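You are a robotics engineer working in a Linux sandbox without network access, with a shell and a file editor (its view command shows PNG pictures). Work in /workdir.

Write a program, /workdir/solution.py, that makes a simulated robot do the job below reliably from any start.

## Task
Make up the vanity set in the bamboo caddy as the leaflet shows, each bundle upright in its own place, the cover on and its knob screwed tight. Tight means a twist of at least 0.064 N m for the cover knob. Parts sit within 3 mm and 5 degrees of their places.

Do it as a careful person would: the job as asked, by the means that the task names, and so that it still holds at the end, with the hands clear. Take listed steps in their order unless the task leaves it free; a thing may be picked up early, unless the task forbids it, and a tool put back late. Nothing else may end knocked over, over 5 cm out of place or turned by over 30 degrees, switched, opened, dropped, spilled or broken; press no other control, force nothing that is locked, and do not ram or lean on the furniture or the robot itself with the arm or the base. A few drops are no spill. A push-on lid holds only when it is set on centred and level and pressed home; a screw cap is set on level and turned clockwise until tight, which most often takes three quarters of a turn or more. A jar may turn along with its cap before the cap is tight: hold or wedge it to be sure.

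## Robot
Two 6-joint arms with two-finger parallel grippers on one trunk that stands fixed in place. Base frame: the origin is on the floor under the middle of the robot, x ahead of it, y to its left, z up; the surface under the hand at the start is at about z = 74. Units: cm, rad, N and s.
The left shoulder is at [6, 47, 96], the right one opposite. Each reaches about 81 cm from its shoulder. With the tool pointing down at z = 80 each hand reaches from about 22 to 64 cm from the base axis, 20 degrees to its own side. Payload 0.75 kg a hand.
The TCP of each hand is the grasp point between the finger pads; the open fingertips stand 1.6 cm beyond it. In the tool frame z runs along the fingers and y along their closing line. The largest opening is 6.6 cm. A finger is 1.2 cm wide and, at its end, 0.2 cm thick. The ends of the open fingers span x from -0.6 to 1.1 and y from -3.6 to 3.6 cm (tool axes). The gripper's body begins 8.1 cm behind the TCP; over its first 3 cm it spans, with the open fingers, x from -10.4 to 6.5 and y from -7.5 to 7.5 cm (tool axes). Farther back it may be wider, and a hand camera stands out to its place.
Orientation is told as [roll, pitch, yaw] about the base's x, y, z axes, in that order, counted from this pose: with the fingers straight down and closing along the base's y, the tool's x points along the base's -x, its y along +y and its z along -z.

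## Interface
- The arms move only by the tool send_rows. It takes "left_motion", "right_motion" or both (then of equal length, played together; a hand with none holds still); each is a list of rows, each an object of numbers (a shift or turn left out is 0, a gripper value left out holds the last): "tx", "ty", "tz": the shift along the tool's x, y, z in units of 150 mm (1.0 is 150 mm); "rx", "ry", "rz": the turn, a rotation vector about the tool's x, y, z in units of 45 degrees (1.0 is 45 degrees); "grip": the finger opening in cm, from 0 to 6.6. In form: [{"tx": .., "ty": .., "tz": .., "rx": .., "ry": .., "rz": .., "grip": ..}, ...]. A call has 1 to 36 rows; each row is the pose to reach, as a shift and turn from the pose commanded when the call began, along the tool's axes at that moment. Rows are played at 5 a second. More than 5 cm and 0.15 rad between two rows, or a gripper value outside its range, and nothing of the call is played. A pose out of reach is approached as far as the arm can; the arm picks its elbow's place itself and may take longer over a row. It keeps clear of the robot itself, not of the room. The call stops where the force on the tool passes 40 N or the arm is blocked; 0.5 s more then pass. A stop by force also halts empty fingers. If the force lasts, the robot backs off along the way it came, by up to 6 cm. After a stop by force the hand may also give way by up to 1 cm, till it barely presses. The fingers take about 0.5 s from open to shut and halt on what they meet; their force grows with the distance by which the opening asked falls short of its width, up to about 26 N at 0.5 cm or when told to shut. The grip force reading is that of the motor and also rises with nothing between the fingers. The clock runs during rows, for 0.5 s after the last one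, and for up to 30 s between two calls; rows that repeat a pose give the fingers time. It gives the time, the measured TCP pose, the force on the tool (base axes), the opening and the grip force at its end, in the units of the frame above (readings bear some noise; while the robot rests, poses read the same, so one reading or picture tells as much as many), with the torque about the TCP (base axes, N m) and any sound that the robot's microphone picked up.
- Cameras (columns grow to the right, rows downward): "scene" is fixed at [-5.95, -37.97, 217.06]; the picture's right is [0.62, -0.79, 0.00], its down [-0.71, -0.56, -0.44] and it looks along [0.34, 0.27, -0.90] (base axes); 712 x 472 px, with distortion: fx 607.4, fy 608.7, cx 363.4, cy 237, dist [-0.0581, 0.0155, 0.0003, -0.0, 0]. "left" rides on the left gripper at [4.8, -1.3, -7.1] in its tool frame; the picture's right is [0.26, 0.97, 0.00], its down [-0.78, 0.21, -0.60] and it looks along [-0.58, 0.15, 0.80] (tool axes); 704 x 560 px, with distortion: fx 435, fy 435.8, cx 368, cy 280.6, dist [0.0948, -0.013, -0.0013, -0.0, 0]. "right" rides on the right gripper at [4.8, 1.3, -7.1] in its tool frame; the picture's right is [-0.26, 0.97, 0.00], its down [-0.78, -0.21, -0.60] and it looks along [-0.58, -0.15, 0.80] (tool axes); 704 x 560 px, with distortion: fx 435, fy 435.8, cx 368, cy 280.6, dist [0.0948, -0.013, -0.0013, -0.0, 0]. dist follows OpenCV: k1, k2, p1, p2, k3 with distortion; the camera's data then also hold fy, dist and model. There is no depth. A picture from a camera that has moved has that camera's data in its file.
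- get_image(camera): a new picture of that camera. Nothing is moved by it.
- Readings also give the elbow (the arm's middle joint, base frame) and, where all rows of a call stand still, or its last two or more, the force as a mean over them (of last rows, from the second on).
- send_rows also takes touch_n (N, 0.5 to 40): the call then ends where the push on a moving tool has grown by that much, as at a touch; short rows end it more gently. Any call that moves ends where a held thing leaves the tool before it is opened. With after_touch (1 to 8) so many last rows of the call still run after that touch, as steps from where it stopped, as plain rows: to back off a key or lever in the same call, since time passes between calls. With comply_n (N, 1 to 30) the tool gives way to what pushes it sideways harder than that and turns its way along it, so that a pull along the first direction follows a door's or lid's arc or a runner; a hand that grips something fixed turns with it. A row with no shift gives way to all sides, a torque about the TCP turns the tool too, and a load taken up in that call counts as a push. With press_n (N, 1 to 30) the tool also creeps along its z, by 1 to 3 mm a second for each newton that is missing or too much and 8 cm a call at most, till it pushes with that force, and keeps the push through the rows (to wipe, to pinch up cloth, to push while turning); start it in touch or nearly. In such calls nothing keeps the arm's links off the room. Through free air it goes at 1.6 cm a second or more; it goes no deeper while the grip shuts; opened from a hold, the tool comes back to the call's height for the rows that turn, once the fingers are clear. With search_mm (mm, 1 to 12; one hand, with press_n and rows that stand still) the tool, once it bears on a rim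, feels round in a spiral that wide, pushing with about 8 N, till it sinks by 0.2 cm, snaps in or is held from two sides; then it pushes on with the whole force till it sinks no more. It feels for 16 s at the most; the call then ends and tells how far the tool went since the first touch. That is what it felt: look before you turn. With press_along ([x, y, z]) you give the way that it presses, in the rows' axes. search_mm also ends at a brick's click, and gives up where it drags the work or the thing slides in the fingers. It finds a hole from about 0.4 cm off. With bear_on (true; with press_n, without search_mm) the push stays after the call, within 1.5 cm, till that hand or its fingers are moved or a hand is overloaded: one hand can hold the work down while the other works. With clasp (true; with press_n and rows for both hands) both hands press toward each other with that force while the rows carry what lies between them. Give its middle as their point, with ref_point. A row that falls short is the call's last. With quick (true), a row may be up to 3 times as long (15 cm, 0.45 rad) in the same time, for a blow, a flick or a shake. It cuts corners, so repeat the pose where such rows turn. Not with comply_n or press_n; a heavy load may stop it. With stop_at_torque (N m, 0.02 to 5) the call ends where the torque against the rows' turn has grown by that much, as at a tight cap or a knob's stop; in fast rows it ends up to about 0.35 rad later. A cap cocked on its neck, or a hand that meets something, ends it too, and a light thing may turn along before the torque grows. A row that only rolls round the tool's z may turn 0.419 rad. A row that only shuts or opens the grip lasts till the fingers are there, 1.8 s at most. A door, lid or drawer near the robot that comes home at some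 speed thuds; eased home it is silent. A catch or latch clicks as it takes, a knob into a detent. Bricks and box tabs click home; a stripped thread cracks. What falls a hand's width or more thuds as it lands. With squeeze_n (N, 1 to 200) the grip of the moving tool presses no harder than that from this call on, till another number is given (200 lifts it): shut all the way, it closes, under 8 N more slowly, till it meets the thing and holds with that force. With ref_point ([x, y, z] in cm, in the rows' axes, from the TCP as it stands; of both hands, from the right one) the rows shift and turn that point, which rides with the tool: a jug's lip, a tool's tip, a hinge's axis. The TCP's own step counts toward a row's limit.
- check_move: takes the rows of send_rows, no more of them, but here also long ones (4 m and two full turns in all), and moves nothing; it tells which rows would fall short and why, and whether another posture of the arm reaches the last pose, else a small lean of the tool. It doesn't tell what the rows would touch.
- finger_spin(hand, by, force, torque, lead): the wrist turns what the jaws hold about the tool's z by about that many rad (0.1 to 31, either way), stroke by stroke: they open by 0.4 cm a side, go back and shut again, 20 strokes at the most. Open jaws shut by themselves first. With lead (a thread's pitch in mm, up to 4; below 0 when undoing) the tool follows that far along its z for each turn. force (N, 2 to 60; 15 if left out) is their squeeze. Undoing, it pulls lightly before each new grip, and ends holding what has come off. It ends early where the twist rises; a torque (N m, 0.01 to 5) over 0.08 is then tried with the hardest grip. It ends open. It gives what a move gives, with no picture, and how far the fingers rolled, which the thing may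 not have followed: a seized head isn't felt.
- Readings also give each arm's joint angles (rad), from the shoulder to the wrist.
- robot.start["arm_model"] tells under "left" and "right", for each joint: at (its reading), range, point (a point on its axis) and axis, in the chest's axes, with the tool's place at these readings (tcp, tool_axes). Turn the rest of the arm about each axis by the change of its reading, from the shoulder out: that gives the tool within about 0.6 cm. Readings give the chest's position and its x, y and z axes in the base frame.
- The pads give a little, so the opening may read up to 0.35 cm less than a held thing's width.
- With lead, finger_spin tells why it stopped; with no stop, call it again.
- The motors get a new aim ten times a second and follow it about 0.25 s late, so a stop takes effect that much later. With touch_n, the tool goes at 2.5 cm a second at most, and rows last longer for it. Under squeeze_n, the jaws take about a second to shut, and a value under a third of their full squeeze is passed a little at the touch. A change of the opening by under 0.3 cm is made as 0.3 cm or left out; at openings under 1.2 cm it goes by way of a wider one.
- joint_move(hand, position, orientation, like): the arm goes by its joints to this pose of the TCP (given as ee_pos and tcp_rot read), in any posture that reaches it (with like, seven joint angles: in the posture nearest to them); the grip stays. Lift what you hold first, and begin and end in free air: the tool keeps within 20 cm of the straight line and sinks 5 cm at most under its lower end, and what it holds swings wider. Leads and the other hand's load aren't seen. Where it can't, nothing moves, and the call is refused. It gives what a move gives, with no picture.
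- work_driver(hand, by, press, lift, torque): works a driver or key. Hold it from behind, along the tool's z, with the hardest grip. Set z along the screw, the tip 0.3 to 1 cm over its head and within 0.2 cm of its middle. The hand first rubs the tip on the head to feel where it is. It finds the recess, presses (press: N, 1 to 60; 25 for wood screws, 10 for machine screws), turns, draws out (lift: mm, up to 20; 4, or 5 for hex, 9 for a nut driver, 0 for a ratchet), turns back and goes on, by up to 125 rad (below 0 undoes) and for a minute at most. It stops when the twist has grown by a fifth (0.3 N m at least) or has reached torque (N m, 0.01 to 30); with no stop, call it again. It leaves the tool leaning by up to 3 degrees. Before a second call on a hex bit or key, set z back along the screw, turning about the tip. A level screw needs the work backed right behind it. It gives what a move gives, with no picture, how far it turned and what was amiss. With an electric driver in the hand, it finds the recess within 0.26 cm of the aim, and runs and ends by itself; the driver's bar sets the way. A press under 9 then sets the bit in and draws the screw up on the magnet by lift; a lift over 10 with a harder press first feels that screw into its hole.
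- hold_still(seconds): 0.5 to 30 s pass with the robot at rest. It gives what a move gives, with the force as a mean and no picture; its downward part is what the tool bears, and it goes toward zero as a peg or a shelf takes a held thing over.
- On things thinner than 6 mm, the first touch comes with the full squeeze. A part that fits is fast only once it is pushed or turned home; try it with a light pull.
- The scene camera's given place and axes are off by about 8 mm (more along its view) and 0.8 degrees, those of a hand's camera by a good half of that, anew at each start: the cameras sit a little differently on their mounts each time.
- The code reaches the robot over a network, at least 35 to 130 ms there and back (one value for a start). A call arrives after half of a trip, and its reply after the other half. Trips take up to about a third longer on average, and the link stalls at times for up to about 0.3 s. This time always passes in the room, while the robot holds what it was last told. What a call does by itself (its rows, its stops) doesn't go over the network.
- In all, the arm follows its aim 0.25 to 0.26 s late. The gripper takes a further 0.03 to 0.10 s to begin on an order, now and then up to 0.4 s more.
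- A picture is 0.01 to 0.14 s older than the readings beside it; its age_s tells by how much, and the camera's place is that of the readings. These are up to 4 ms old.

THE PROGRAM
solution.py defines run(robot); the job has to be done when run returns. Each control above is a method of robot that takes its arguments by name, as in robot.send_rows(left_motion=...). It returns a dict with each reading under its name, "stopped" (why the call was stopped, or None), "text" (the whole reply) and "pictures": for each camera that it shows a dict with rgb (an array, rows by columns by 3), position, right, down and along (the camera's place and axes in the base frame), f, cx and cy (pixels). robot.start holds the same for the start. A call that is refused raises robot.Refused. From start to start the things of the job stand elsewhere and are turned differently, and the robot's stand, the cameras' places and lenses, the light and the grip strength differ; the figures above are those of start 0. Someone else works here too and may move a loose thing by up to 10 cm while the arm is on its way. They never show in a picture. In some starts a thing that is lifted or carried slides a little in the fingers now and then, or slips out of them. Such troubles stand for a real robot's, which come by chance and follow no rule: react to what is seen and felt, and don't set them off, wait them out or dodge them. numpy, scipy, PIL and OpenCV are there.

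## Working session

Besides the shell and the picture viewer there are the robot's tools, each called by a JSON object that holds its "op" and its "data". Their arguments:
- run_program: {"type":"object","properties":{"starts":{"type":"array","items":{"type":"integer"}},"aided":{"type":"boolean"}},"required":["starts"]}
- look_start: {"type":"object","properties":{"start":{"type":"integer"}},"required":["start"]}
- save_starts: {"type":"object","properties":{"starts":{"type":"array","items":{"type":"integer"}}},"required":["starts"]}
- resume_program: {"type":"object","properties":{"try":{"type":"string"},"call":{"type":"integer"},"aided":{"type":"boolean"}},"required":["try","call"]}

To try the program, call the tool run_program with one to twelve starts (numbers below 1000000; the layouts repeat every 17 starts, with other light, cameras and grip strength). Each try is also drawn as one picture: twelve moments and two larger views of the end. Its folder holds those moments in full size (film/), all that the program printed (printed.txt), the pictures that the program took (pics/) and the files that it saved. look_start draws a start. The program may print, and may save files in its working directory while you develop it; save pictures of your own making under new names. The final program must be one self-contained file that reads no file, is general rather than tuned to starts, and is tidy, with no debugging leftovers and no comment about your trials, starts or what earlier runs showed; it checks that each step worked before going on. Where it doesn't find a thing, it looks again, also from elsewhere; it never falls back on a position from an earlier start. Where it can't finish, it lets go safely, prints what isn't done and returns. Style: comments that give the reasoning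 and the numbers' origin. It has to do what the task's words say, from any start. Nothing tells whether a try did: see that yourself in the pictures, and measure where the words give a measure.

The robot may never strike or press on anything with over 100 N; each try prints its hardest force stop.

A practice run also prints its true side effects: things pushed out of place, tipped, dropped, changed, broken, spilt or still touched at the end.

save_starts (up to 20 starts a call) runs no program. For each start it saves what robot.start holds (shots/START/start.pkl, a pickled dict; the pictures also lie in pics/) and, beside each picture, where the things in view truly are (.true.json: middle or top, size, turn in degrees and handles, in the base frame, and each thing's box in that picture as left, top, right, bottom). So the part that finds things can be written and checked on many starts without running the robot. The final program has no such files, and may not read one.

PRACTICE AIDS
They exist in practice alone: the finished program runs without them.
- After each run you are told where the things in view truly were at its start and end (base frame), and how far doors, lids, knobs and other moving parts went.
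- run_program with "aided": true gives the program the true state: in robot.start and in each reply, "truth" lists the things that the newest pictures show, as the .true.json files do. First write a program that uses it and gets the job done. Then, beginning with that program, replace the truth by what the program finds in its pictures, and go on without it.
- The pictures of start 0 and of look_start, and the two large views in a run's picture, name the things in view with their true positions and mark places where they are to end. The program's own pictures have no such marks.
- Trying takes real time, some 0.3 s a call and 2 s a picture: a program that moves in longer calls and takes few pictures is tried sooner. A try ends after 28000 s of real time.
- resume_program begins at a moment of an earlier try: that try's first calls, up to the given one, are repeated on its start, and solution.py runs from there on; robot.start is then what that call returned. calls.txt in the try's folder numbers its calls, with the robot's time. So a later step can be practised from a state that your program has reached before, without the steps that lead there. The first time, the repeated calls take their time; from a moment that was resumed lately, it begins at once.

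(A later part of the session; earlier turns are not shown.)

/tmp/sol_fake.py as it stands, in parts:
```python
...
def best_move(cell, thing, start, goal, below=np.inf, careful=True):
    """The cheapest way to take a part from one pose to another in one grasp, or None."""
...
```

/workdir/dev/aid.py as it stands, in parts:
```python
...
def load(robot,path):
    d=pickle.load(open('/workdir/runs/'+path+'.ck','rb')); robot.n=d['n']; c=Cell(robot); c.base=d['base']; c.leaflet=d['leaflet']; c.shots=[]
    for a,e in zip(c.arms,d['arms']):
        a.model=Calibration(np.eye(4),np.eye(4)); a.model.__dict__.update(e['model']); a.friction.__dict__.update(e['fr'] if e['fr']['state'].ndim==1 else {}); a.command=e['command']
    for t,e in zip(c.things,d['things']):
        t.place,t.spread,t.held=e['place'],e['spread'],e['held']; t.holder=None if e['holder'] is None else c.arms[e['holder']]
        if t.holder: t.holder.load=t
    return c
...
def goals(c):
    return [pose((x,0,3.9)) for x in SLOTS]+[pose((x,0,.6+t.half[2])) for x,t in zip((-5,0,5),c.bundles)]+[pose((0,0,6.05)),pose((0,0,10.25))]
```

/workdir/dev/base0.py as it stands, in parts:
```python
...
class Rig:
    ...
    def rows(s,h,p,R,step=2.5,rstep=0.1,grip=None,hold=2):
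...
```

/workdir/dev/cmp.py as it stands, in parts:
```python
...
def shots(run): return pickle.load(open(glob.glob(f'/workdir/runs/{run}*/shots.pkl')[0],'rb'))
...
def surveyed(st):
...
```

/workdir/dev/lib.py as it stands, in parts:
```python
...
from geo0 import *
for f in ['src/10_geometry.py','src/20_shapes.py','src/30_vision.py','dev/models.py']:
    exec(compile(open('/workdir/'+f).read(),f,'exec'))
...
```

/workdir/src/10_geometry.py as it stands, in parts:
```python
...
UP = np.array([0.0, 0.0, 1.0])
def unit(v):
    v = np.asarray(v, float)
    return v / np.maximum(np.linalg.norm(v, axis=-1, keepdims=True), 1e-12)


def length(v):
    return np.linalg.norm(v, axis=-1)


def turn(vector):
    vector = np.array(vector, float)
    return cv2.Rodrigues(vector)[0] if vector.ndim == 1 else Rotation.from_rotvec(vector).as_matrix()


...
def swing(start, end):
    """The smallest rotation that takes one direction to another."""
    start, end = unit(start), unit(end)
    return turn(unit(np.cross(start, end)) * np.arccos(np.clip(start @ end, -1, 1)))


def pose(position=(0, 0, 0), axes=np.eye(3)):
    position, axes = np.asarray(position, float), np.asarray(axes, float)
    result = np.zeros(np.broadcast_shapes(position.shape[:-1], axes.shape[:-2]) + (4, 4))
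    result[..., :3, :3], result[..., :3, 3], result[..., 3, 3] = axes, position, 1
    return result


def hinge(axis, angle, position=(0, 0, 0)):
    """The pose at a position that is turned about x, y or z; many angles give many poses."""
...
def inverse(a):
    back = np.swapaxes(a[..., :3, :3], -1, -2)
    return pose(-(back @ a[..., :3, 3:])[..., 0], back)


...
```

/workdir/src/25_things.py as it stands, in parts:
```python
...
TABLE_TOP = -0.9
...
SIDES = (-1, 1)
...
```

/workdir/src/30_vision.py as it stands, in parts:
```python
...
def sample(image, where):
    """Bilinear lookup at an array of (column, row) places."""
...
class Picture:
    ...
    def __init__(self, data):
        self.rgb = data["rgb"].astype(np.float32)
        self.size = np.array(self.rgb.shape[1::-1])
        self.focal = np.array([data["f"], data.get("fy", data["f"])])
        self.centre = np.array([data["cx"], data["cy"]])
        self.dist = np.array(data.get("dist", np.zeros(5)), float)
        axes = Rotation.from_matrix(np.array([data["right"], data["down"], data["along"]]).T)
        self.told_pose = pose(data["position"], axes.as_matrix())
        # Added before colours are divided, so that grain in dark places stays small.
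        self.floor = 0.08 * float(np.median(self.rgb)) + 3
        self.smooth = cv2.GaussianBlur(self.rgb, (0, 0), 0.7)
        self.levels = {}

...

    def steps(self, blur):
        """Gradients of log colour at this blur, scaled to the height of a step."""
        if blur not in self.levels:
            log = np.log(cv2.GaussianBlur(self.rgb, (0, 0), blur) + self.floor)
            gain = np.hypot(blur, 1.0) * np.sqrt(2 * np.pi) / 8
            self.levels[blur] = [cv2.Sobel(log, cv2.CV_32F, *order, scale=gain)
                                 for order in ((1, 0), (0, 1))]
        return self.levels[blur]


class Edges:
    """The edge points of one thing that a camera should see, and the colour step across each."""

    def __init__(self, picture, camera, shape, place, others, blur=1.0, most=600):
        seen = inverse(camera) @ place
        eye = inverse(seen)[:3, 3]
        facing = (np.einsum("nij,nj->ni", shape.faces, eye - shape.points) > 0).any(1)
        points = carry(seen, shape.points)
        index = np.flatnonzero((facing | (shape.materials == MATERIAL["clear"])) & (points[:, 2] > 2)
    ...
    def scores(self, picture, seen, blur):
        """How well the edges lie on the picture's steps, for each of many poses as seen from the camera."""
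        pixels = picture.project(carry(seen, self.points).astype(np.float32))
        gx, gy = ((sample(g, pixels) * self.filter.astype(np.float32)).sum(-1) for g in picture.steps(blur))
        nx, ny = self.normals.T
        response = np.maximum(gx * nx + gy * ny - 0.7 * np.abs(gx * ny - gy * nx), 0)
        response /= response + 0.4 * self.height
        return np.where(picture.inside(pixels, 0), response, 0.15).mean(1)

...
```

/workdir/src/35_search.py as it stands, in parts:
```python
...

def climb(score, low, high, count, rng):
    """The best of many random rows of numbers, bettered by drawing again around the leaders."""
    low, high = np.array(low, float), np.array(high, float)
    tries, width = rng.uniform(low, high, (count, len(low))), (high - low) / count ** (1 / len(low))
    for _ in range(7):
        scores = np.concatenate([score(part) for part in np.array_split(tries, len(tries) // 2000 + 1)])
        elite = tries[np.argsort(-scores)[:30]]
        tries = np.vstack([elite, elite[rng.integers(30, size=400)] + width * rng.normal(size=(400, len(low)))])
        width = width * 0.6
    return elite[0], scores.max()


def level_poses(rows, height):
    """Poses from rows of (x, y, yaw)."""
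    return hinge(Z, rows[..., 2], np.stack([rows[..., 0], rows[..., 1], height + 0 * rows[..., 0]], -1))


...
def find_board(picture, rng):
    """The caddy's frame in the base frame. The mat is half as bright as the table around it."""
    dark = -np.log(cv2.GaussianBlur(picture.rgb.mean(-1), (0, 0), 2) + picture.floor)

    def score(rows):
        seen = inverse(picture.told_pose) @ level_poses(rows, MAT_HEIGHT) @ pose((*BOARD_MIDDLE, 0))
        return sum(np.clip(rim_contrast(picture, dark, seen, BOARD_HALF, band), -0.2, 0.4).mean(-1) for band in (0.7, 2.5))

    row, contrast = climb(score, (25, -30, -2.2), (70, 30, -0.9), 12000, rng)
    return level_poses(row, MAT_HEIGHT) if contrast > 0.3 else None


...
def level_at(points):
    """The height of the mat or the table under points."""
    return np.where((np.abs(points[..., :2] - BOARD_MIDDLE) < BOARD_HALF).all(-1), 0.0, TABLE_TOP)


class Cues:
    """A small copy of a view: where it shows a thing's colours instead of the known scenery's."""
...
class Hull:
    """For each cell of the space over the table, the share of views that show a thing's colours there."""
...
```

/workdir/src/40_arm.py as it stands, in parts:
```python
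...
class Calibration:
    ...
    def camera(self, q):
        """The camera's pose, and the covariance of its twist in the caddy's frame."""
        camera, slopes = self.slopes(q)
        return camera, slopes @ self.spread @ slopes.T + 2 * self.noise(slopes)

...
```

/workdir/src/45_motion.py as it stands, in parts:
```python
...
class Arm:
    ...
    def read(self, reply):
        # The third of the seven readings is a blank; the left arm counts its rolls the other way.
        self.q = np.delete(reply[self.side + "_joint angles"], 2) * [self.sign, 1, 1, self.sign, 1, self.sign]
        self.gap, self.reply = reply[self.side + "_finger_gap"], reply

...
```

```bash
cd /workdir; cat > dev/ed.py <<'E'
def sub(f,a,b):
    f='/workdir/src/'+f if '/' not in f else f
    s=open(f).read(); assert s.count(a)==1,(f,s.count(a),a); open(f,'w').write(s.replace(a,b))
def cut(f,a,b,new=''):
    f='/workdir/src/'+f if '/' not in f else f
    s=open(f).read(); i=s.index(a); j=s.index(b,i) if b else len(s); open(f,'w').write(s[:i]+new+s[j:])
E
PYTHONPATH=dev python3 - <<'E'
from ed import *
cut('30_vision.py','    def steps(self, blur):','class Edges:','''    @lru_cache(maxsize=12)
    def steps(self, blur):
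        """Gradients of log colour at this blur, scaled to the height of a step, for every blur-th pixel."""
        log = np.log(cv2.GaussianBlur(np.float32(self.rgb), (0, 0), blur) + self.floor)
        gain = np.hypot(blur, 1.0) * np.sqrt(2 * np.pi) / 8
        return [cv2.Sobel(log, cv2.CV_32F, *order, scale=gain)[::blur, ::blur].copy() for order in ((1, 0), (0, 1))]


''')
sub('30_vision.py','self.rgb = data["rgb"].astype(np.float32)','self.rgb = data["rgb"]')
sub('30_vision.py','''cv2.GaussianBlur(self.rgb, (0, 0), 0.7)
        self.levels = {}''','cv2.GaussianBlur(np.float32(self.rgb), (0, 0), 0.7)')
sub('30_vision.py','(sample(g, pixels) * self','(sample(g, pixels / blur) * self')
sub('35_search.py','picture.rgb.mean(-1), (0, 0), 2)','picture.smooth.mean(-1), (0, 0), 2)')
sub('35_search.py','(high - low) / count ** (1 / len(low))','(high - low) / count ** (1 / np.count_nonzero(high - low))')
E
cat > src/62_seek.py <<'E'


def rests_of(thing):
    """The ways in which a part rests on level ground, as poses over the point under its middle."""
    upright, lying = pose((0, 0, thing.half[2])), hinge(Y, np.pi / 2, (0, 0, thing.half[0] - 0.03))
    return {"divider": [lying], "bundle": [upright, lying], "cover": [upright],
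            "knob": [upright, lying, hinge(Y, np.pi, (0, 0, thing.half[2]))]}[thing.kind]


def match(cell, thing, views, reach, grain):
    """Move a thing to where its edges fit best in several views at once, and tell how well (0 to 1).

    reach limits the shift and turn along the caddy's axes; grain is the pictures' blur in cm.
    """
    start, sights = thing.place, []
    for view in sorted(views, key=lambda view: length(view.camera[:3, 3] - start[:3, 3])):
        pixels = grain * view.picture.focal[0] / length(view.camera[:3, 3] - start[:3, 3])
        blur = 2 ** int(np.clip(round(np.log2(pixels)), 0, 3))
        edges = Edges(view.picture, view.camera, thing.shape, start, cell.scenery(thing) + view.hands, min(blur, 3), 90)
        if len(edges) >= 20 and len(sights) < 6:
            sights.append((view, edges, blur))

    def places(rows):
        turns = rows[..., 3:] - thing.is_round * (rows[..., 3:] @ start[:3, 2:3]) * start[:3, 2]
        return pose(start[:3, 3] + rows[..., :3], turn(turns) @ start[:3, :3])

    def score(rows):
        tried = places(rows)
        return sum(len(edges) * edges.scores(view.picture, inverse(view.camera) @ tried, blur)
                   for view, edges, blur in sights) / (sum(len(edges) for _, edges, _ in sights) + 20)

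    if not sights:
        return 0.0
    row, merit = climb(score, -np.array(reach), reach, 600, cell.rng, 120)
    thing.place = places(row)
    thing.nviews = len(sights)
    return merit


def guesses(cell, thing, views, low, high):
    """The likeliest resting poses of a thing by its colours, each with its score."""
    scenery = cell.scenery(thing)
    hull = Hull(thing, [Cues(view, scenery, thing.shape) for view in views], (*low, TABLE_TOP + 0.2), (*high, 8.5))
    found = []
    for rest in rests_of(thing):
        spots = [np.full(2, np.inf)]

        def score(rows):
            fresh = (length(rows[:, None, :2] - spots) > 3.5).all(1)
            return hull.score(level_poses(rows, level_at(rows)) @ rest) * fresh

        for _ in range(3):
            row, merit = climb(score, (*low, 0), (*high, 2 * np.pi), 12000, cell.rng)
            spots.append(row[:2])
            found.append((merit, level_poses(row, level_at(row)) @ rest))
    return sorted(found, key=lambda guess: -guess[0]), hull
E
PYTHONPATH=dev python3 - <<'E'
from ed import *
sub('35_search.py','def climb(score, low, high, count, rng):','def climb(score, low, high, count, rng, later=400):')
sub('35_search.py','''        elite = tries[np.argsort(-scores)[:30]]
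        tries = np.vstack([elite, elite[rng.integers(30, size=400)] + width * rng.normal(size=(400, len(low)))])''','''        elite = tries[np.argsort(-scores)[:later // 12]]
        tries = np.vstack([elite, rng.choice(elite, later) + width * rng.normal(size=(later, len(low)))])''')
E
cat > /tmp/b.py <<'E'
import sys; sys.path.insert(0,'/workdir/dev')
from cmp import *
def err(t,P,Q):
    k=0 if t.kind=='cover' else 2; d=P[:3,k]@Q[:3,k]
    return length(P[:3,3]-Q[:3,3]),np.degrees(np.arccos(min(1,d if t.kind=='knob' else abs(d))))
for st in map(int,sys.argv[1:]):
    c,V,T=surveyed(st)
    for t in c.bundles+[c.knob,c.cover]:
        t0=time.time(); Gs,H=guesses(c,t,V,(-42,-26),(42,28)); res=[]; t1=time.time()
        for s,P in Gs[:6]:
            if s<.3*Gs[0][0]: break
            t.place=P; match(c,t,V,(2,2,0,0,0,.4),.3); m=match(c,t,V,(.4,.4,.4,.12,.12,.1),.15); m=match(c,t,V,(.15,.15,.15,.04,.04,.04),.05)
            res.append((m,s,float(H.score(t.place)),t.place,t.nviews))
        res.sort(key=lambda r:-r[0]); t.place=res[0][3]
        print(f'{st:2d} {t.name[:4]}',' | '.join('m%.2f h%.2f/%.2f n%d e%.1f a%.0f'%(*r[:3],r[4],*err(t,r[3],T[t.name])) for r in res[:3]),'%.0f+%.0fs'%(t1-t0,time.time()-t1),flush=True)
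E
export OMP_NUM_THREADS=1 OPENBLAS_NUM_THREADS=1; python3 /tmp/b.py 0 1 2 3 4 5 6 7 8 > /tmp/o1 & python3 /tmp/b.py 9 10 11 12 13 14 15 16 > /tmp/o2; wait; cat /tmp/o1 /tmp/o2
```

```text
 0 pink m0.30 h0.65/0.59 n6 e0.1 a2 | m0.23 h0.43/0.33 n6 e2.5 a86 | m0.22 h0.31/0.29 n6 e2.4 a87 2+2s
 0 pad  m0.42 h0.32/0.29 n6 e0.1 a87 | m0.40 h0.24/0.28 n6 e0.1 a87 | m0.28 h0.32/0.25 n6 e2.3 a82 2+2s
 0 blac m0.33 h0.65/0.61 n6 e0.1 a0 | m0.14 h0.42/-0.11 n3 e23.5 a84 | m0.13 h0.46/-0.03 n2 e32.9 a88 2+1s
 0 knob m0.48 h0.65/0.63 n6 e0.0 a2 | m0.33 h0.48/0.04 n6 e23.3 a173 | m0.27 h0.65/0.65 n6 e0.2 a166 2+3s
 0 cove m0.52 h0.29/0.25 n6 e0.1 a0 | m0.23 h0.21/0.17 n6 e5.8 a3 | m0.08 h0.19/0.08 n2 e41.9 a30 1+1s
 1 pink m0.36 h0.67/0.66 n6 e0.1 a1 | m0.18 h0.28/0.36 n6 e2.0 a84 | m0.18 h0.38/0.34 n6 e2.1 a85 2+2s
 1 pad  m0.41 h0.36/0.32 n6 e0.2 a89 | m0.41 h0.19/0.31 n6 e0.2 a90 | m0.39 h0.21/0.30 n6 e0.2 a90 2+2s
 1 blac m0.38 h0.63/0.60 n6 e0.1 a0 | m0.19 h0.33/0.28 n5 e25.9 a10 | m0.18 h0.39/0.31 n6 e2.3 a78 2+2s
 1 knob m0.42 h0.54/0.50 n5 e0.2 a1 | m0.32 h0.54/0.49 n5 e0.2 a172 | m0.28 h0.54/0.50 n5 e0.1 a96 2+3s
 1 cove m0.57 h0.23/0.20 n6 e0.2 a0 | m0.56 h0.23/0.20 n6 e0.2 a0 | m0.55 h0.26/0.22 n6 e0.3 a0 1+2s
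 2 pink m0.39 h0.66/0.62 n6 e0.1 a1 | m0.19 h0.22/0.30 n6 e2.9 a89 | m0.19 h0.39/0.36 n6 e1.7 a87 2+2s
 2 pad  m0.54 h0.63/0.60 n6 e0.1 a0 | m0.19 h0.39/0.33 n6 e1.6 a79 | m0.17 h0.26/0.33 n6 e1.4 a71 2+2s
 2 blac m0.38 h0.69/0.62 n6 e0.1 a2 | m0.18 h0.38/0.25 n6 e2.4 a84 | m0.17 h0.35/0.31 n6 e2.8 a90 2+3s
 2 knob m0.47 h0.51/0.48 n6 e0.1 a0 | m0.27 h0.52/0.45 n6 e0.1 a95 | m0.25 h0.50/0.53 n6 e0.2 a157 2+3s
 2 cove m0.57 h0.42/0.40 n6 e0.2 a1 | m0.44 h0.28/0.30 n6 e0.4 a3 | m0.34 h0.34/0.28 n6 e3.2 a2 2+2s
 3 pink m0.36 h0.68/0.66 n6 e0.1 a1 | m0.18 h0.36/0.31 n6 e2.0 a86 | m0.18 h0.42/0.10 n6 e4.2 a88 2+2s
 3 pad  m0.56 h0.47/0.45 n6 e0.0 a0 | m0.15 h0.31/0.23 n6 e0.8 a89 | m0.06 h0.29/0.01 n4 e57.8 a77 2+2s
 3 blac m0.32 h0.68/0.65 n6 e0.1 a0 | m0.16 h0.44/0.36 n2 e37.7 a17 | m0.13 h0.48/0.32 n6 e2.2 a90 2+2s
 3 knob m0.42 h0.54/0.48 n6 e0.1 a1 | m0.31 h0.54/0.50 n6 e0.3 a162 | m0.27 h0.53/0.48 n6 e0.1 a87 2+3s
 3 cove m0.57 h0.40/0.35 n6 e0.1 a0 | m0.56 h0.34/0.35 n6 e0.2 a0 | m0.37 h0.33/0.34 n6 e2.7 a1 2+2s
 4 pink m0.37 h0.62/0.59 n6 e0.0 a1 | m0.23 h0.28/0.24 n6 e3.7 a89 | m0.21 h0.39/0.30 n6 e2.4 a71 2+2s
 4 pad  m0.53 h0.56/0.53 n6 e0.1 a1 | m0.17 h0.25/0.02 n6 e4.8 a85 | m0.16 h0.36/0.24 n6 e2.9 a79 2+2s
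 4 blac m0.45 h0.57/0.52 n6 e0.0 a0 | m0.16 h0.55/0.23 n3 e32.8 a86 | m0.14 h0.59/0.32 n2 e29.4 a76 2+1s
 4 knob m0.50 h0.60/0.56 n6 e0.1 a0 | m0.33 h0.60/0.57 n6 e0.7 a176 | m0.26 h0.56/0.55 n6 e0.1 a93 2+3s
 4 cove m0.51 h0.23/0.23 n6 e0.4 a1 | m0.50 h0.28/0.23 n6 e0.4 a1 | m0.26 h0.23/0.26 n6 e6.2 a12 1+1s
 5 pink m0.40 h0.62/0.59 n6 e0.2 a1 | m0.18 h0.22/0.25 n6 e2.0 a73 | m0.17 h0.30/0.29 n6 e2.8 a75 2+2s
 5 pad  m0.58 h0.53/0.46 n6 e0.1 a1 | m0.17 h0.36/0.20 n6 e3.3 a85 | m0.16 h0.29/-0.06 n3 e28.2 a19 2+2s
 5 blac m0.43 h0.61/0.56 n6 e0.1 a1 | m0.20 h0.46/0.37 n6 e2.4 a83 | m0.13 h0.50/0.47 n1 e64.1 a90 2+1s
 5 knob m0.47 h0.45/0.43 n6 e0.1 a2 | m0.32 h0.46/0.43 n6 e0.9 a179 | m0.32 h0.51/0.45 n6 e0.3 a92 2+3s
 5 cove m0.52 h0.24/0.23 n6 e0.1 a1 | m0.38 h0.25/0.19 n6 e0.7 a1 | m0.32 h0.24/0.12 n6 e6.7 a34 2+2s
 6 pink m0.37 h0.68/0.64 n6 e0.1 a89 | m0.37 h0.36/0.64 n6 e0.1 a89 | m0.36 h0.49/0.65 n6 e0.1 a90 2+2s
 6 pad  m0.52 h0.37/0.34 n6 e0.1 a1 | m0.17 h0.17/0.20 n6 e2.2 a82 | m0.14 h0.20/0.19 n6 e1.2 a84 2+2s
 6 blac m0.40 h0.58/0.57 n6 e0.1 a1 | m0.16 h0.49/-0.03 n2 e31.5 a18 | m0.16 h0.42/0.10 n2 e22.9 a79 2+3s
 6 knob m0.44 h0.45/0.42 n4 e0.0 a1 | m0.36 h0.45/0.45 n4 e0.8 a177 | m0.22 h0.45/-0.01 n6 e17.6 a88 2+3s
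 6 cove m0.48 h0.27/0.21 n6 e0.1 a1 | m0.46 h0.23/0.24 n6 e0.1 a1 | m0.35 h0.24/0.13 n6 e3.2 a27 1+2s
 7 pink m0.39 h0.24/0.61 n6 e0.1 a1 | m0.38 h0.64/0.63 n6 e0.1 a0 | m0.17 h0.33/0.26 n6 e1.6 a90 2+2s
 7 pad  m0.54 h0.44/0.37 n6 e0.1 a1 | m0.21 h0.30/0.16 n6 e3.1 a74 | m0.06 h0.27/0.17 n1 e55.2 a78 2+2s
 7 blac m0.36 h0.64/0.63 n6 e0.2 a1 | m0.20 h0.45/0.42 n6 e2.3 a89 | m0.17 h0.39/0.15 n6 e20.7 a87 2+3s
 7 knob m0.49 h0.59/0.53 n6 e0.2 a2 | m0.30 h0.59/0.58 n6 e0.9 a174 | m0.27 h0.57/0.43 n6 e0.8 a92 2+4s
 7 cove m0.48 h0.31/0.23 n6 e0.3 a2 | m0.36 h0.28/0.24 n6 e3.3 a1 | m0.24 h0.24/0.00 n4 e34.3 a13 2+2s
 8 pink m0.39 h0.34/0.63 n6 e0.3 a89 | m0.38 h0.69/0.60 n6 e0.3 a88 | m0.25 h0.34/0.29 n5 e2.6 a88 2+2s
 8 pad  m0.39 h0.47/0.42 n6 e0.1 a89 | m0.37 h0.30/0.43 n6 e0.2 a90 | m0.17 h0.29/0.19 n3 e35.4 a69 2+2s
 8 blac m0.34 h0.60/0.58 n6 e0.1 a2 | m0.14 h0.43/0.08 n6 e14.6 a87 | m0.13 h0.45/0.08 n6 e10.1 a77 2+3s
 8 knob m0.49 h0.56/0.50 n6 e0.1 a1 | m0.27 h0.56/0.54 n6 e0.3 a163 | m0.26 h0.43/-0.04 n6 e10.3 a165 2+3s
 8 cove m0.62 h0.32/0.29 n6 e0.1 a2 | m0.28 h0.27/0.20 n6 e5.6 a70 | m0.23 h0.27/0.21 n6 e1.8 a17 2+1s
 9 pink m0.33 h0.68/0.66 n6 e0.0 a1 | m0.13 h0.38/0.29 n6 e1.9 a81 | m0.12 h0.36/0.36 n6 e2.4 a90 2+1s
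 9 pad  m0.58 h0.21/0.51 n6 e0.1 a1 | m0.57 h0.60/0.60 n6 e0.1 a1 | m0.16 h0.31/0.33 n6 e0.8 a81 2+2s
 9 blac m0.39 h0.65/0.63 n6 e0.1 a0 | m0.15 h0.44/0.41 n6 e2.2 a77 | m0.14 h0.44/0.31 n2 e28.0 a81 2+2s
 9 knob m0.49 h0.56/0.55 n6 e0.1 a2 | m0.34 h0.57/0.61 n6 e0.7 a167 | m0.32 h0.55/0.49 n6 e0.3 a91 2+3s
 9 cove m0.54 h0.34/0.33 n6 e0.1 a1 | m0.54 h0.24/0.29 n6 e0.1 a0 | m0.22 h0.27/0.19 n6 e4.1 a8 1+1s
10 pink m0.40 h0.42/0.62 n5 e0.2 a89 | m0.40 h0.67/0.62 n5 e0.2 a89 | m0.23 h0.43/0.53 n5 e1.7 a89 2+2s
10 pad  m0.58 h0.36/0.34 n6 e0.1 a1 | m0.23 h0.25/0.12 n3 e68.1 a87 | m0.15 h0.26/0.15 n6 e2.1 a81 2+2s
10 blac m0.34 h0.57/0.53 n6 e0.1 a0 | m0.15 h0.41/0.25 n3 e58.2 a89 | m0.13 h0.45/0.26 n3 e53.9 a15 2+2s
10 knob m0.46 h0.53/0.50 n4 e0.0 a2 | m0.29 h0.52/0.46 n4 e0.1 a94 | m0.28 h0.52/0.53 n4 e0.4 a165 2+2s
10 cove m0.58 h0.22/0.18 n6 e0.1 a1 | m0.56 h0.28/0.18 n6 e0.1 a1 | m0.29 h0.23/0.17 n6 e3.4 a63 1+2s
11 pink m0.38 h0.61/0.59 n6 e0.1 a0 | m0.37 h0.19/0.58 n6 e0.1 a1 | m0.18 h0.38/0.33 n6 e2.4 a85 2+2s
11 pad  m0.55 h0.39/0.37 n6 e0.1 a1 | m0.49 h0.16/0.35 n6 e0.1 a1 | m0.19 h0.25/0.06 n6 e4.1 a90 2+3s
11 blac m0.33 h0.61/0.59 n6 e0.1 a1 | m0.16 h0.44/0.23 n1 e15.2 a88 | m0.16 h0.45/0.14 n2 e13.2 a88 2+1s
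11 knob m0.44 h0.55/0.52 n6 e0.0 a1 | m0.31 h0.56/0.50 n6 e0.7 a174 | m0.28 h0.58/0.48 n6 e0.4 a98 2+3s
11 cove m0.52 h0.27/0.25 n6 e0.1 a1 | m0.34 h0.19/0.14 n6 e6.9 a85 | m0.21 h0.20/0.17 n6 e3.4 a3 1+1s
12 pink m0.35 h0.61/0.60 n3 e0.2 a90 | m0.33 h0.30/0.55 n3 e0.5 a89 | m0.25 h0.32/0.40 n3 e2.2 a89 2+1s
12 pad  m0.47 h0.27/0.28 n6 e0.3 a2 | m0.47 h0.12/0.28 n6 e0.3 a3 | m0.45 h0.11/0.27 n6 e0.3 a3 2+3s
12 blac m0.35 h0.62/0.60 n6 e0.1 a1 | m0.10 h0.56/0.57 n3 e19.1 a89 | m0.08 h0.46/0.33 n3 e26.1 a5 2+2s
12 knob m0.38 h0.59/0.54 n5 e0.1 a2 | m0.29 h0.59/0.55 n4 e0.9 a175 | m0.27 h0.57/0.51 n4 e0.3 a95 2+3s
12 cove m0.49 h0.24/0.16 n6 e0.2 a1 | m0.27 h0.17/0.14 n6 e4.8 a4 | m0.21 h0.20/0.19 n6 e5.0 a33 1+1s
13 pink m0.39 h0.69/0.67 n6 e0.2 a1 | m0.38 h0.25/0.66 n6 e0.2 a1 | m0.17 h0.45/0.37 n6 e2.4 a88 2+3s
13 pad  m0.48 h0.50/0.46 n6 e0.2 a1 | m0.15 h0.20/-0.04 n6 e6.9 a85 | m0.14 h0.16/0.06 n5 e27.3 a6 2+3s
13 blac m0.41 h0.53/0.49 n6 e0.2 a1 | m0.25 h0.48/0.14 n1 e56.3 a16 | m0.14 h0.46/-0.07 n2 e40.3 a85 2+1s
13 knob m0.49 h0.60/0.56 n6 e0.1 a1 | m0.33 h0.60/0.58 n6 e0.8 a178 | m0.26 h0.55/0.52 n6 e0.1 a93 2+4s
13 cove m0.52 h0.22/0.20 n6 e0.2 a1 | m0.44 h0.19/0.23 n6 e0.5 a2 | m0.33 h0.18/0.10 n6 e5.0 a27 2+1s
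14 pink m0.37 h0.69/0.67 n6 e0.0 a1 | m0.20 h0.42/0.23 n6 e2.9 a87 | m0.18 h0.31/0.34 n6 e1.5 a86 2+2s
14 pad  m0.44 h0.36/0.25 n6 e0.2 a89 | m0.12 h0.26/0.23 n2 e48.4 a82 | m0.11 h0.25/-0.03 n3 e55.1 a85 2+2s
14 blac m0.34 h0.54/0.52 n6 e0.1 a1 | m0.13 h0.47/0.19 n3 e47.6 a84 | m0.11 h0.50/0.09 n2 e54.1 a74 2+2s
14 knob m0.52 h0.58/0.56 n6 e0.1 a1 | m0.32 h0.59/0.62 n6 e0.9 a179 | m0.26 h0.55/0.54 n6 e0.7 a76 2+4s
14 cove m0.48 h0.33/0.25 n6 e0.2 a1 | m0.47 h0.28/0.28 n6 e0.2 a0 | m0.31 h0.26/0.21 n6 e1.2 a5 2+2s
15 pink m0.38 h0.69/0.67 n6 e0.2 a2 | m0.21 h0.42/0.27 n6 e2.9 a80 | m0.18 h0.35/0.22 n6 e3.0 a82 2+1s
15 pad  m0.57 h0.44/0.41 n6 e0.1 a1 | m0.14 h0.25/0.08 n6 e4.5 a84 | m0.13 h0.27/0.20 n6 e1.1 a87 2+2s
15 blac m0.35 h0.46/0.44 n6 e0.2 a0 | m0.10 h0.44/0.14 n3 e17.0 a89 | m0.10 h0.51/0.20 n2 e30.7 a19 2+2s
15 knob m0.52 h0.61/0.58 n6 e0.2 a1 | m0.34 h0.61/0.59 n6 e0.8 a179 | m0.27 h0.58/0.54 n6 e0.2 a94 2+3s
15 cove m0.51 h0.32/0.23 n6 e0.2 a0 | m0.30 h0.23/0.20 n6 e3.1 a1 | m0.26 h0.25/0.20 n6 e3.0 a3 1+2s
16 pink m0.43 h0.25/0.61 n6 e0.1 a0 | m0.43 h0.65/0.63 n6 e0.0 a0 | m0.41 h0.27/0.61 n6 e0.1 a0 2+3s
16 pad  m0.55 h0.50/0.47 n6 e0.0 a1 | m0.23 h0.21/0.18 n6 e2.4 a3 | m0.17 h0.25/0.14 n6 e5.0 a87 2+3s
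16 blac m0.42 h0.62/0.62 n6 e0.1 a0 | m0.12 h0.48/0.19 n3 e16.2 a89 | m0.11 h0.56/-0.09 n2 e31.7 a8 2+2s
16 knob m0.48 h0.48/0.47 n4 e0.1 a1 | m0.40 h0.48/0.37 n3 e0.9 a179 | m0.19 h0.45/0.01 n6 e31.1 a16 2+3s
16 cove m0.57 h0.20/0.16 n6 e0.1 a1 | m0.54 h0.15/0.15 n6 e0.1 a0 | m0.18 h0.17/0.12 n6 e6.1 a4 2+2s
```

```bash
cd /workdir; PYTHONPATH=dev python3 - <<'E'
from ed import *
sub('62_seek.py','''    thing.nviews = len(sights)
''','')
cut('62_seek.py','def guesses(',None,'''def settle(thing):
    """A part that is close to a resting pose is in it; else it leans on something."""
    place = thing.place
    for rest in rests_of(thing):
        # The part's own direction that points up; a lying round part may have rolled.
        up = rest[2, :3] if rest[2, 2] ** 2 > 0.5 or not thing.is_round else unit(place[2, :3] * (1, 1, 0))
        for up in (up, -up)[:1 + (thing.kind in ("bundle", "divider"))]:
            height = level_at(place[:3, 3]) + rest[2, 3]
            if place[2, :3] @ up > np.cos(0.07) and abs(place[2, 3] - height) < 0.3:
                thing.place = pose((*place[:2, 3], height), swing(place[:3, :3] @ up, UP) @ place[:3, :3])


def locate(cell, thing, views, middle=(0, 1), reach=(42, 27)):
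    """Search views for a thing, first by its colours and then by its edges. Tells whether it is found."""
    low, high = np.subtract(middle, reach), np.add(middle, reach)
    scenery = cell.scenery(thing)
    hull = Hull(thing, [Cues(view, scenery, thing.shape) for view in views], (*low, TABLE_TOP + 0.2), (*high, 8.5))
    guesses = []
    for rest in rests_of(thing):
        spots = [np.full(2, np.inf)]

        def score(rows):
            fresh = (length(rows[:, None, :2] - spots) > 3.5).all(1)
            return hull.score(level_poses(rows, level_at(rows)) @ rest) * fresh

        for _ in range(3):
            row, merit = climb(score, (*low, 0), (*high, 2 * np.pi), 12000, cell.rng)
            spots.append(row[:2])
            guesses.append((merit, level_poses(row, level_at(row)) @ rest))
    # A part's edges score 0.3 to 0.6 where it is, and under 0.25 on other things.
    best, found = 0.27, None
    for _, thing.place in sorted(guesses, key=lambda guess: -guess[0])[:6]:
        match(cell, thing, views, (2, 2, 0, 0, 0, 0.4), 0.3)
        match(cell, thing, views, (0.4, 0.4, 0.4, 0.12, 0.12, 0.1), 0.15)
        merit = match(cell, thing, views, (0.15, 0.15, 0.15, 0.04, 0.04, 0.04), 0.05)
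        if merit > best and hull.score(thing.place) > 0.1:
            best, found = merit, thing.place
    thing.place, thing.merit = found, best
    if found is not None:
        settle(thing)
    return found is not None
''')
E
cat > /tmp/c.py <<'E'
import sys; sys.path.insert(0,'/workdir/dev')
from cmp import *
for st in map(int,sys.argv[1:]):
    c,V,T=surveyed(st); out=f'{st:2d}'
    for t in c.bundles+[c.knob,c.cover]:
        ok=locate(c,t,V); P=t.place; k=0 if t is c.cover else 2
        out+=f' | {t.merit:.2f} '+(f'{P[0,3]:.0f},{P[1,3]:.0f},{P[2,3]:.2f} e{length(P[:3,3]-T[t.name][:3,3]):.1f} t{np.degrees(np.arccos(np.clip(P[2,2],-1,1))):.0f}'+(f' y{np.degrees(np.arctan2(P[1,k],P[0,k]))%180:.0f}' if abs(P[2,k])<.7 else '') if ok else 'LOST')
    print(out,flush=True)
    pickle.dump(dict(places=[t.place for t in c.things]),open(f'/workdir/shots/{st}/found.pkl','wb'))
E
export OMP_NUM_THREADS=1 OPENBLAS_NUM_THREADS=1; python3 /tmp/c.py 0 1 2 3 4 5 6 7 8 > /tmp/o1 & python3 /tmp/c.py 9 10 11 12 13 14 15 16 > /tmp/o2; wait; cat /tmp/o1 /tmp/o2
```

```text
 0 | 0.30 -25,1,3.75 e0.1 t0 | 0.42 17,19,1.40 e0.1 t100 y90 | 0.34 10,-8,3.75 e0.1 t0 | 0.46 -16,-4,1.30 e0.0 t0 | 0.51 2,14,2.90 e0.0 t0 y165
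 1 | 0.36 -15,-8,3.75 e0.1 t0 | 0.40 -19,21,0.92 e0.2 t90 y91 | 0.36 -7,-14,3.75 e0.1 t0 | 0.44 19,-9,1.30 e0.2 t0 | 0.55 8,15,2.90 e0.0 t0 y5
 2 | 0.39 -7,-12,3.75 e0.1 t0 | 0.54 -18,9,3.45 e0.1 t0 | 0.37 -19,-9,3.75 e0.1 t0 | 0.47 7,-11,1.30 e0.0 t0 | 0.58 -4,11,2.76 e0.3 t5 y160
 3 | 0.37 -12,-12,3.75 e0.1 t0 | 0.56 -16,15,3.45 e0.1 t0 | 0.33 -17,4,3.75 e0.1 t0 | 0.42 15,-12,1.30 e0.1 t0 | 0.57 0,11,2.90 e0.1 t0 y0
 4 | 0.37 -23,-4,3.75 e0.1 t0 | 0.54 -16,10,3.45 e0.1 t0 | 0.45 7,-13,3.75 e0.1 t0 | 0.51 -3,-12,1.30 e0.1 t0 | 0.54 -0,15,2.90 e0.2 t0 y19
 5 | 0.41 5,-10,3.75 e0.2 t0 | 0.57 -20,13,3.45 e0.1 t0 | 0.44 -24,-11,3.75 e0.2 t0 | 0.45 -18,-15,0.40 e0.1 t0 | 0.50 -4,15,2.76 e0.2 t5 y33
 6 | 0.37 -35,-5,0.92 e0.1 t90 y5 | 0.51 4,21,2.55 e0.1 t0 | 0.40 -18,-10,3.75 e0.1 t0 | 0.43 24,-3,1.30 e0.0 t0 | 0.48 -9,16,2.90 e0.1 t0 y154
 7 | 0.39 -6,-9,3.75 e0.1 t0 | 0.54 14,15,3.45 e0.1 t0 | 0.35 15,-6,3.75 e0.1 t0 | 0.48 26,3,1.30 e0.2 t0 | 0.48 -4,11,2.71 e0.5 t5 y174
 8 | 0.39 -11,-20,0.92 e0.1 t90 y87 | 0.36 -34,11,0.92 e0.2 t90 y180 | 0.33 4,-9,3.75 e0.1 t0 | 0.47 18,-1,1.30 e0.1 t0 | 0.62 28,12,2.63 e0.1 t7 y83
 9 | 0.33 -7,-9,3.75 e0.1 t0 | 0.58 -18,11,3.45 e0.2 t0 | 0.37 -26,2,3.75 e0.1 t0 | 0.51 12,-6,1.30 e0.0 t0 | 0.54 4,10,2.50 e0.4 t2 y10
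10 | 0.40 -35,-5,0.92 e0.2 t90 y3 | 0.58 -22,9,3.45 e0.1 t0 | 0.34 -18,-8,3.75 e0.1 t0 | 0.45 12,-12,1.30 e0.0 t0 | 0.57 7,14,2.90 e0.1 t0 y158
11 | 0.38 -22,0,3.75 e0.1 t0 | 0.56 17,16,3.45 e0.1 t0 | 0.33 2,-12,3.75 e0.1 t0 | 0.44 30,1,0.40 e0.1 t0 | 0.50 -14,13,2.90 e0.1 t0 y19
12 | 0.35 -11,-21,0.92 e0.1 t90 y87 | 0.48 -19,19,2.55 e0.3 t0 | 0.33 2,-8,3.75 e0.1 t0 | 0.37 -17,-12,1.30 e0.1 t0 | 0.49 1,12,2.90 e0.1 t0 y153
13 | 0.39 -19,1,3.75 e0.2 t0 | 0.48 -13,11,3.45 e0.2 t0 | 0.41 -14,-13,3.75 e0.2 t0 | 0.49 -3,-8,1.30 e0.1 t0 | 0.52 16,16,2.90 e0.2 t0 y154
14 | 0.37 -21,2,3.75 e0.1 t0 | 0.42 0,22,0.92 e0.1 t90 y95 | 0.32 -17,-8,3.75 e0.1 t0 | 0.52 16,-1,1.30 e0.1 t0 | 0.48 -0,10,2.55 e0.4 t1 y180
15 | 0.38 -22,-4,3.75 e0.2 t0 | 0.57 -14,15,3.45 e0.1 t0 | 0.34 9,-13,3.75 e0.2 t0 | 0.53 16,-1,1.30 e0.2 t0 | 0.51 -0,11,2.90 e0.2 t0 y0
16 | 0.43 -14,4,3.75 e0.1 t0 | 0.55 -14,14,3.45 e0.1 t0 | 0.42 -16,-10,3.75 e0.1 t0 | 0.48 15,-19,0.40 e0.0 t180 | 0.56 5,16,2.90 e0.0 t0 y6
```

```bash
cd /workdir; PYTHONPATH=dev python3 - <<'E'
from ed import *
cut('62_seek.py','def settle(','def locate(','''def levelled(thing):
    """The resting pose that is nearest to a thing's pose."""
    place, options = thing.place, []
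    for rest in rests_of(thing):
        # The part's own direction that points up; a round part may have rolled.
        up = unit(place[2, :3] * (1, 1, 0)) if thing.is_round and abs(rest[2, 2]) < 0.5 else rest[2, :3]
        for sign in SIDES if thing.kind in ("bundle", "divider") else (1,):
            axes = swing(sign * place[:3, :3] @ up, UP) @ place[:3, :3]
            options.append((sign * place[2, :3] @ up, pose((*place[:2, 3], level_at(place[:3, 3]) + rest[2, 3]), axes)))
    return max(options, key=lambda option: option[0])[1]


''')
sub('62_seek.py','''    thing.place, thing.merit = found, best
    if found is not None:
        settle(thing)
''','''    thing.place, thing.merit = found, best
    if found is not None:
        # It rests level, unless it fits clearly better leaning on something.
        thing.place = levelled(thing)
        match(cell, thing, views, (0.5, 0.5, 0, 0, 0, 0.1), 0.15)
        thing.lev=match(cell, thing, views, (0.15, 0.15, 0, 0, 0, 0.04), 0.05)/best
        if thing.lev < 0.8:
            thing.place = found
''')
E
sed -i "s/{t.merit:.2f} /{t.lev:.2f} /" /tmp/c.py
export OMP_NUM_THREADS=1 OPENBLAS_NUM_THREADS=1; python3 /tmp/c.py 0 1 2 3 4 5 6 7 8 > /tmp/o1 & python3 /tmp/c.py 9 10 11 12 13 14 15 16 > /tmp/o2; wait; cat /tmp/o1 /tmp/o2
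```

```text
 0 | 0.97 -25,1,3.75 e0.1 t0 | 0.86 17,19,0.92 e0.5 t90 y92 | 0.98 10,-8,3.75 e0.1 t0 | 1.00 -16,-4,1.30 e0.0 t0 | 0.94 2,14,2.90 e0.1 t0 y165
 1 | 1.02 -15,-8,3.75 e0.1 t0 | 0.98 -19,21,0.92 e0.2 t90 y92 | 1.00 -7,-14,3.75 e0.1 t0 | 0.99 19,-9,1.30 e0.2 t0 | 0.93 8,15,2.90 e0.1 t0 y5
 2 | 0.99 -7,-12,3.75 e0.1 t0 | 0.98 -18,9,3.45 e0.1 t0 | 0.97 -19,-9,3.75 e0.1 t0 | 1.00 7,-11,1.30 e0.1 t0 | 0.88 -4,11,2.90 e0.0 t0 y160
 3 | 1.01 -12,-12,3.75 e0.1 t0 | 0.99 -16,15,3.45 e0.1 t0 | 0.96 -17,4,3.75 e0.1 t0 | 1.03 15,-12,1.30 e0.1 t0 | 0.96 0,10,2.90 e0.1 t0 y180
 4 | 1.01 -23,-4,3.75 e0.1 t0 | 0.98 -16,10,3.45 e0.1 t0 | 0.98 7,-13,3.75 e0.1 t0 | 1.00 -4,-12,1.30 e0.1 t0 | 0.93 -0,15,2.90 e0.1 t0 y19
 5 | 0.99 5,-10,3.75 e0.1 t0 | 0.99 -20,13,3.45 e0.1 t0 | 0.99 -24,-11,3.75 e0.2 t0 | 1.01 -18,-15,0.40 e0.1 t0 | 0.97 -3,15,2.90 e0.1 t0 y34
 6 | 0.99 -35,-5,0.92 e0.1 t90 y5 | 0.98 4,21,2.55 e0.1 t0 | 0.98 -18,-10,3.75 e0.1 t0 | 0.99 24,-3,1.30 e0.0 t0 | 0.98 -9,16,2.90 e0.1 t0 y153
 7 | 0.95 -6,-9,3.75 e0.1 t0 | 1.01 14,15,3.45 e0.1 t0 | 1.00 15,-6,3.75 e0.1 t0 | 0.96 26,3,1.30 e0.2 t0 | 0.97 -4,12,2.90 e0.2 t0 y173
 8 | 0.93 -11,-20,0.92 e0.1 t90 y88 | 0.99 -34,11,0.92 e0.1 t90 y1 | 0.96 4,-9,3.75 e0.1 t0 | 1.02 18,-1,1.30 e0.1 t0 | 0.55 28,12,2.65 e0.1 t7 y83
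 9 | 0.96 -7,-9,3.75 e0.1 t0 | 1.00 -18,11,3.45 e0.2 t0 | 0.98 -26,2,3.75 e0.1 t0 | 1.01 12,-6,1.30 e0.0 t0 | 0.92 4,10,2.90 e0.2 t0 y10
10 | 0.94 -34,-5,0.92 e0.2 t90 y4 | 0.99 -22,9,3.45 e0.1 t0 | 0.99 -18,-8,3.75 e0.1 t0 | 1.01 12,-12,1.30 e0.0 t0 | 0.94 7,14,2.90 e0.2 t0 y158
11 | 0.99 -22,0,3.75 e0.1 t0 | 0.98 17,16,3.45 e0.1 t0 | 0.97 2,-12,3.75 e0.1 t0 | 1.03 30,1,0.40 e0.0 t0 | 0.90 -14,13,2.90 e0.2 t0 y20
12 | 0.93 -10,-20,0.92 e0.4 t90 y91 | 1.11 -19,19,2.55 e0.2 t0 | 0.99 1,-8,3.75 e0.1 t0 | 0.99 -17,-12,1.30 e0.1 t0 | 0.95 1,12,2.90 e0.1 t0 y153
13 | 0.95 -19,1,3.75 e0.2 t0 | 0.99 -13,11,3.45 e0.2 t0 | 0.99 -14,-13,3.75 e0.2 t0 | 0.99 -3,-8,1.30 e0.1 t0 | 0.99 16,16,2.90 e0.2 t0 y154
14 | 1.00 -21,2,3.75 e0.1 t0 | 1.00 0,22,0.92 e0.0 t90 y94 | 0.99 -17,-8,3.75 e0.1 t0 | 0.99 16,-1,1.30 e0.1 t0 | 0.96 -0,10,2.90 e0.1 t0 y0
15 | 0.96 -22,-4,3.75 e0.2 t0 | 0.98 -14,15,3.45 e0.1 t0 | 1.01 9,-13,3.75 e0.2 t0 | 1.00 17,-1,1.30 e0.2 t0 | 0.93 -0,10,2.90 e0.3 t0 y0
16 | 1.00 -14,4,3.75 e0.1 t0 | 0.97 -14,14,3.45 e0.1 t0 | 0.99 -16,-10,3.75 e0.1 t0 | 0.96 15,-19,0.40 e0.1 t180 | 1.11 5,16,2.90 e0.1 t0 y6
```

```bash
cd /workdir; PYTHONPATH=dev python3 - <<'E'
from ed import *
sub('62_seek.py','''        thing.lev=match(cell, thing, views, (0.15, 0.15, 0, 0, 0, 0.04), 0.05)/best
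        if thing.lev < 0.8:
''','''        if match(cell, thing, views, (0.15, 0.15, 0, 0, 0, 0.04), 0.05) < best * (0.8 if thing is cell.cover else 0.9):
''')
E
sed -i "s/{t.lev:.2f} /{t.merit:.2f} /" /tmp/c.py
export OMP_NUM_THREADS=1 OPENBLAS_NUM_THREADS=1; python3 /tmp/c.py 0 | cut -c1-120
cat >> dev/cmp.py <<'E'
def found(st):
    class R: start=pickle.load(open(f'/workdir/shots/{st}/start.pkl','rb'))
    d=sorted(glob.glob(f'/workdir/runs/01[678]_start{st}/shots.pkl'))[-1]
    c=load(R,d.split('runs/')[1].replace('shots.pkl','surveyed'))
    for t,p in zip(c.things,pickle.load(open(f'/workdir/shots/{st}/found.pkl','rb'))['places']): t.place=p
    for a in c.arms: a.q=a.park
    return c
E
cat > dev/plan_test.py <<'E'
import sys,time; sys.path.insert(0,'/workdir/dev')
from cmp import *
def desc(c,t,start,m):
    if m is None: return 'NONE'
    a=m.arm; out=f'{a.side[0]} {m.cost:.1f}'
    for P in (start@m.relabel@m.grasp.tool,m.goal@m.grasp.tool):
        out+=f" {np.degrees(np.arccos(-P[2,2])):.0f}{'u' if P[2,0]>0 else 'd'}"
    return out
for st in range(17):
    c=found(st); t0=time.time(); s=f'{st:2d} '+' '.join('%3.0f,%3.0f'%tuple(a.model.shoulder[:2,3]) for a in c.arms)
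    for t,g in zip(c.things,goals(c)):
        m=best_move(c,t,t.place,g); s+=f' | {desc(c,t,t.place,m):14s}'; t.place=g
    print(s,round(time.time()-t0,1))
E
python3 dev/plan_test.py
```

```text
 0 | 0.30 -25,1,3.75 e0.1 t0 | 0.42 17,19,1.39 e0.1 t99 y90 | 0.34 10,-8,3.75 e0.1 t0 | 0.45 -16,-4,1.30 e0.0 t0 | 0.51 
 0 -50,-42  44,-34 | r 0.5 10d 10d  | r 0.2 0d 0d    | l 0.4 20d 20d  | NONE           | r 0.0 0d 0d    | r 0.7 20u 20u  | l 1.0 30d 30d  0.3
 1 -40,-49  54,-39 | r 2.2 38u 38u  | r 1.3 30u 30u  | l 0.4 20d 20d  | NONE           | r 0.9 30d 30d  | NONE           | r 1.2 30d 30d  0.3
 2 -57,-40  36,-50 | r 1.4 30u 30u  | r 0.9 20u 20u  | l 1.0 30d 30d  | l 3.9 38d 38d  | r 1.5 38u 38u  | NONE           | r 0.5 20d 20d  0.4
 3 -48,-35  46,-41 | r 1.1 20u 20u  | r 0.6 10u 10u  | l 0.0 0d 0d    | l 0.5 10d 10d  | l 0.9 20d 20d  | l 1.8 30d 30d  | r 0.5 20d 20d  0.3
 4 -50,-43  42,-37 | r 0.5 10d 10d  | r 0.2 0d 0d    | l 0.6 20d 20d  | l 2.7 30d 30d  | r 0.0 0u 0d    | NONE           | r 0.1 0u 0d    0.4
 5 -42,-40  53,-39 | r 2.0 38u 38u  | r 1.3 30u 30u  | l 0.0 0d 0d    | l 0.3 10d 10d  | l 0.5 20d 20d  | l 1.0 30d 30d  | l 0.2 10u 10u  0.3
 6 -47,-36  48,-40 | r 1.3 30u 30u  | r 0.7 10u 10u  | l 2.4 38d 52u  | NONE           | l 0.7 20d 20d  | NONE           | r 0.5 20d 20d  0.3
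 7 -56,-34  38,-40 | r 0.4 0d 0d    | r 0.2 0d 0d    | r 0.3 10u 10u  | r 0.4 10d 10d  | r 0.0 0d 0d    | r 1.9 30u 30u  | r 0.0 0d 0d    0.4
 8 -39,-36  54,-45 | l 2.1 38u 38u  | r 2.4 38u 38u  | l 2.5 38d 52u  | l 5.5 45u 45d  | l 0.1 10d 10d  | r 3.3 43u 45u  | r 2.1 38d 38d  0.9
 9 -52,-46  43,-44 | r 1.1 20u 20u  | r 0.6 10u 10u  | l 1.0 30u 30u  | l 4.3 38d 38d  | NONE           | NONE           | r 0.5 20d 20d  0.6
10 -52,-48  42,-40 | r 0.6 10u 10u  | r 0.3 0d 0d    | l 2.2 38d 52u  | NONE           | r 1.1 30d 30d  | r 0.9 30u 30u  | r 0.1 10d 10d  0.4
11 -46,-35  48,-41 | r 1.4 30u 30u  | r 0.8 20u 20u  | l 0.0 0u 0d    | r 1.5 20d 20d  | r 0.3 10u 10u  | l 0.1 10d 10d  | r 0.6 20d 20d  0.3
12 -55,-46  39,-49 | r 1.5 30u 30u  | r 0.9 20u 20u  | l 2.1 38d 52u  | NONE           | r 0.3 10u 10u  | r 6.2 52d 52d  | r 1.1 30d 30d  0.2
13 -38,-38  56,-33 | r 1.6 30u 30u  | r 0.9 20d 20d  | l 0.0 0u 0d    | l 0.1 0u 0d    | l 0.1 10d 10d  | r 1.0 30d 30d  | l 0.1 10d 10d  0.5
14 -41,-31  54,-36 | l 1.5 30u 30u  | r 1.0 20u 20u  | l 0.0 0u 0d    | NONE           | l 0.1 0d 0d    | l 0.1 10u 10u  | r 1.0 30d 30d  0.5
15 -38,-38  55,-30 | r 1.3 30d 30d  | r 0.7 10d 10d  | l 0.0 0u 0d    | l 0.3 10d 10d  | r 0.1 10d 10d  | l 0.7 20d 20d  | r 0.5 20d 20d  0.2
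16 -49,-35  45,-37 | r 0.7 10u 10u  | r 0.3 0d 0d    | l 0.1 10u 10u  | l 0.7 20d 20d  | r 1.0 30d 30d  | NONE           | NONE           0.2
```

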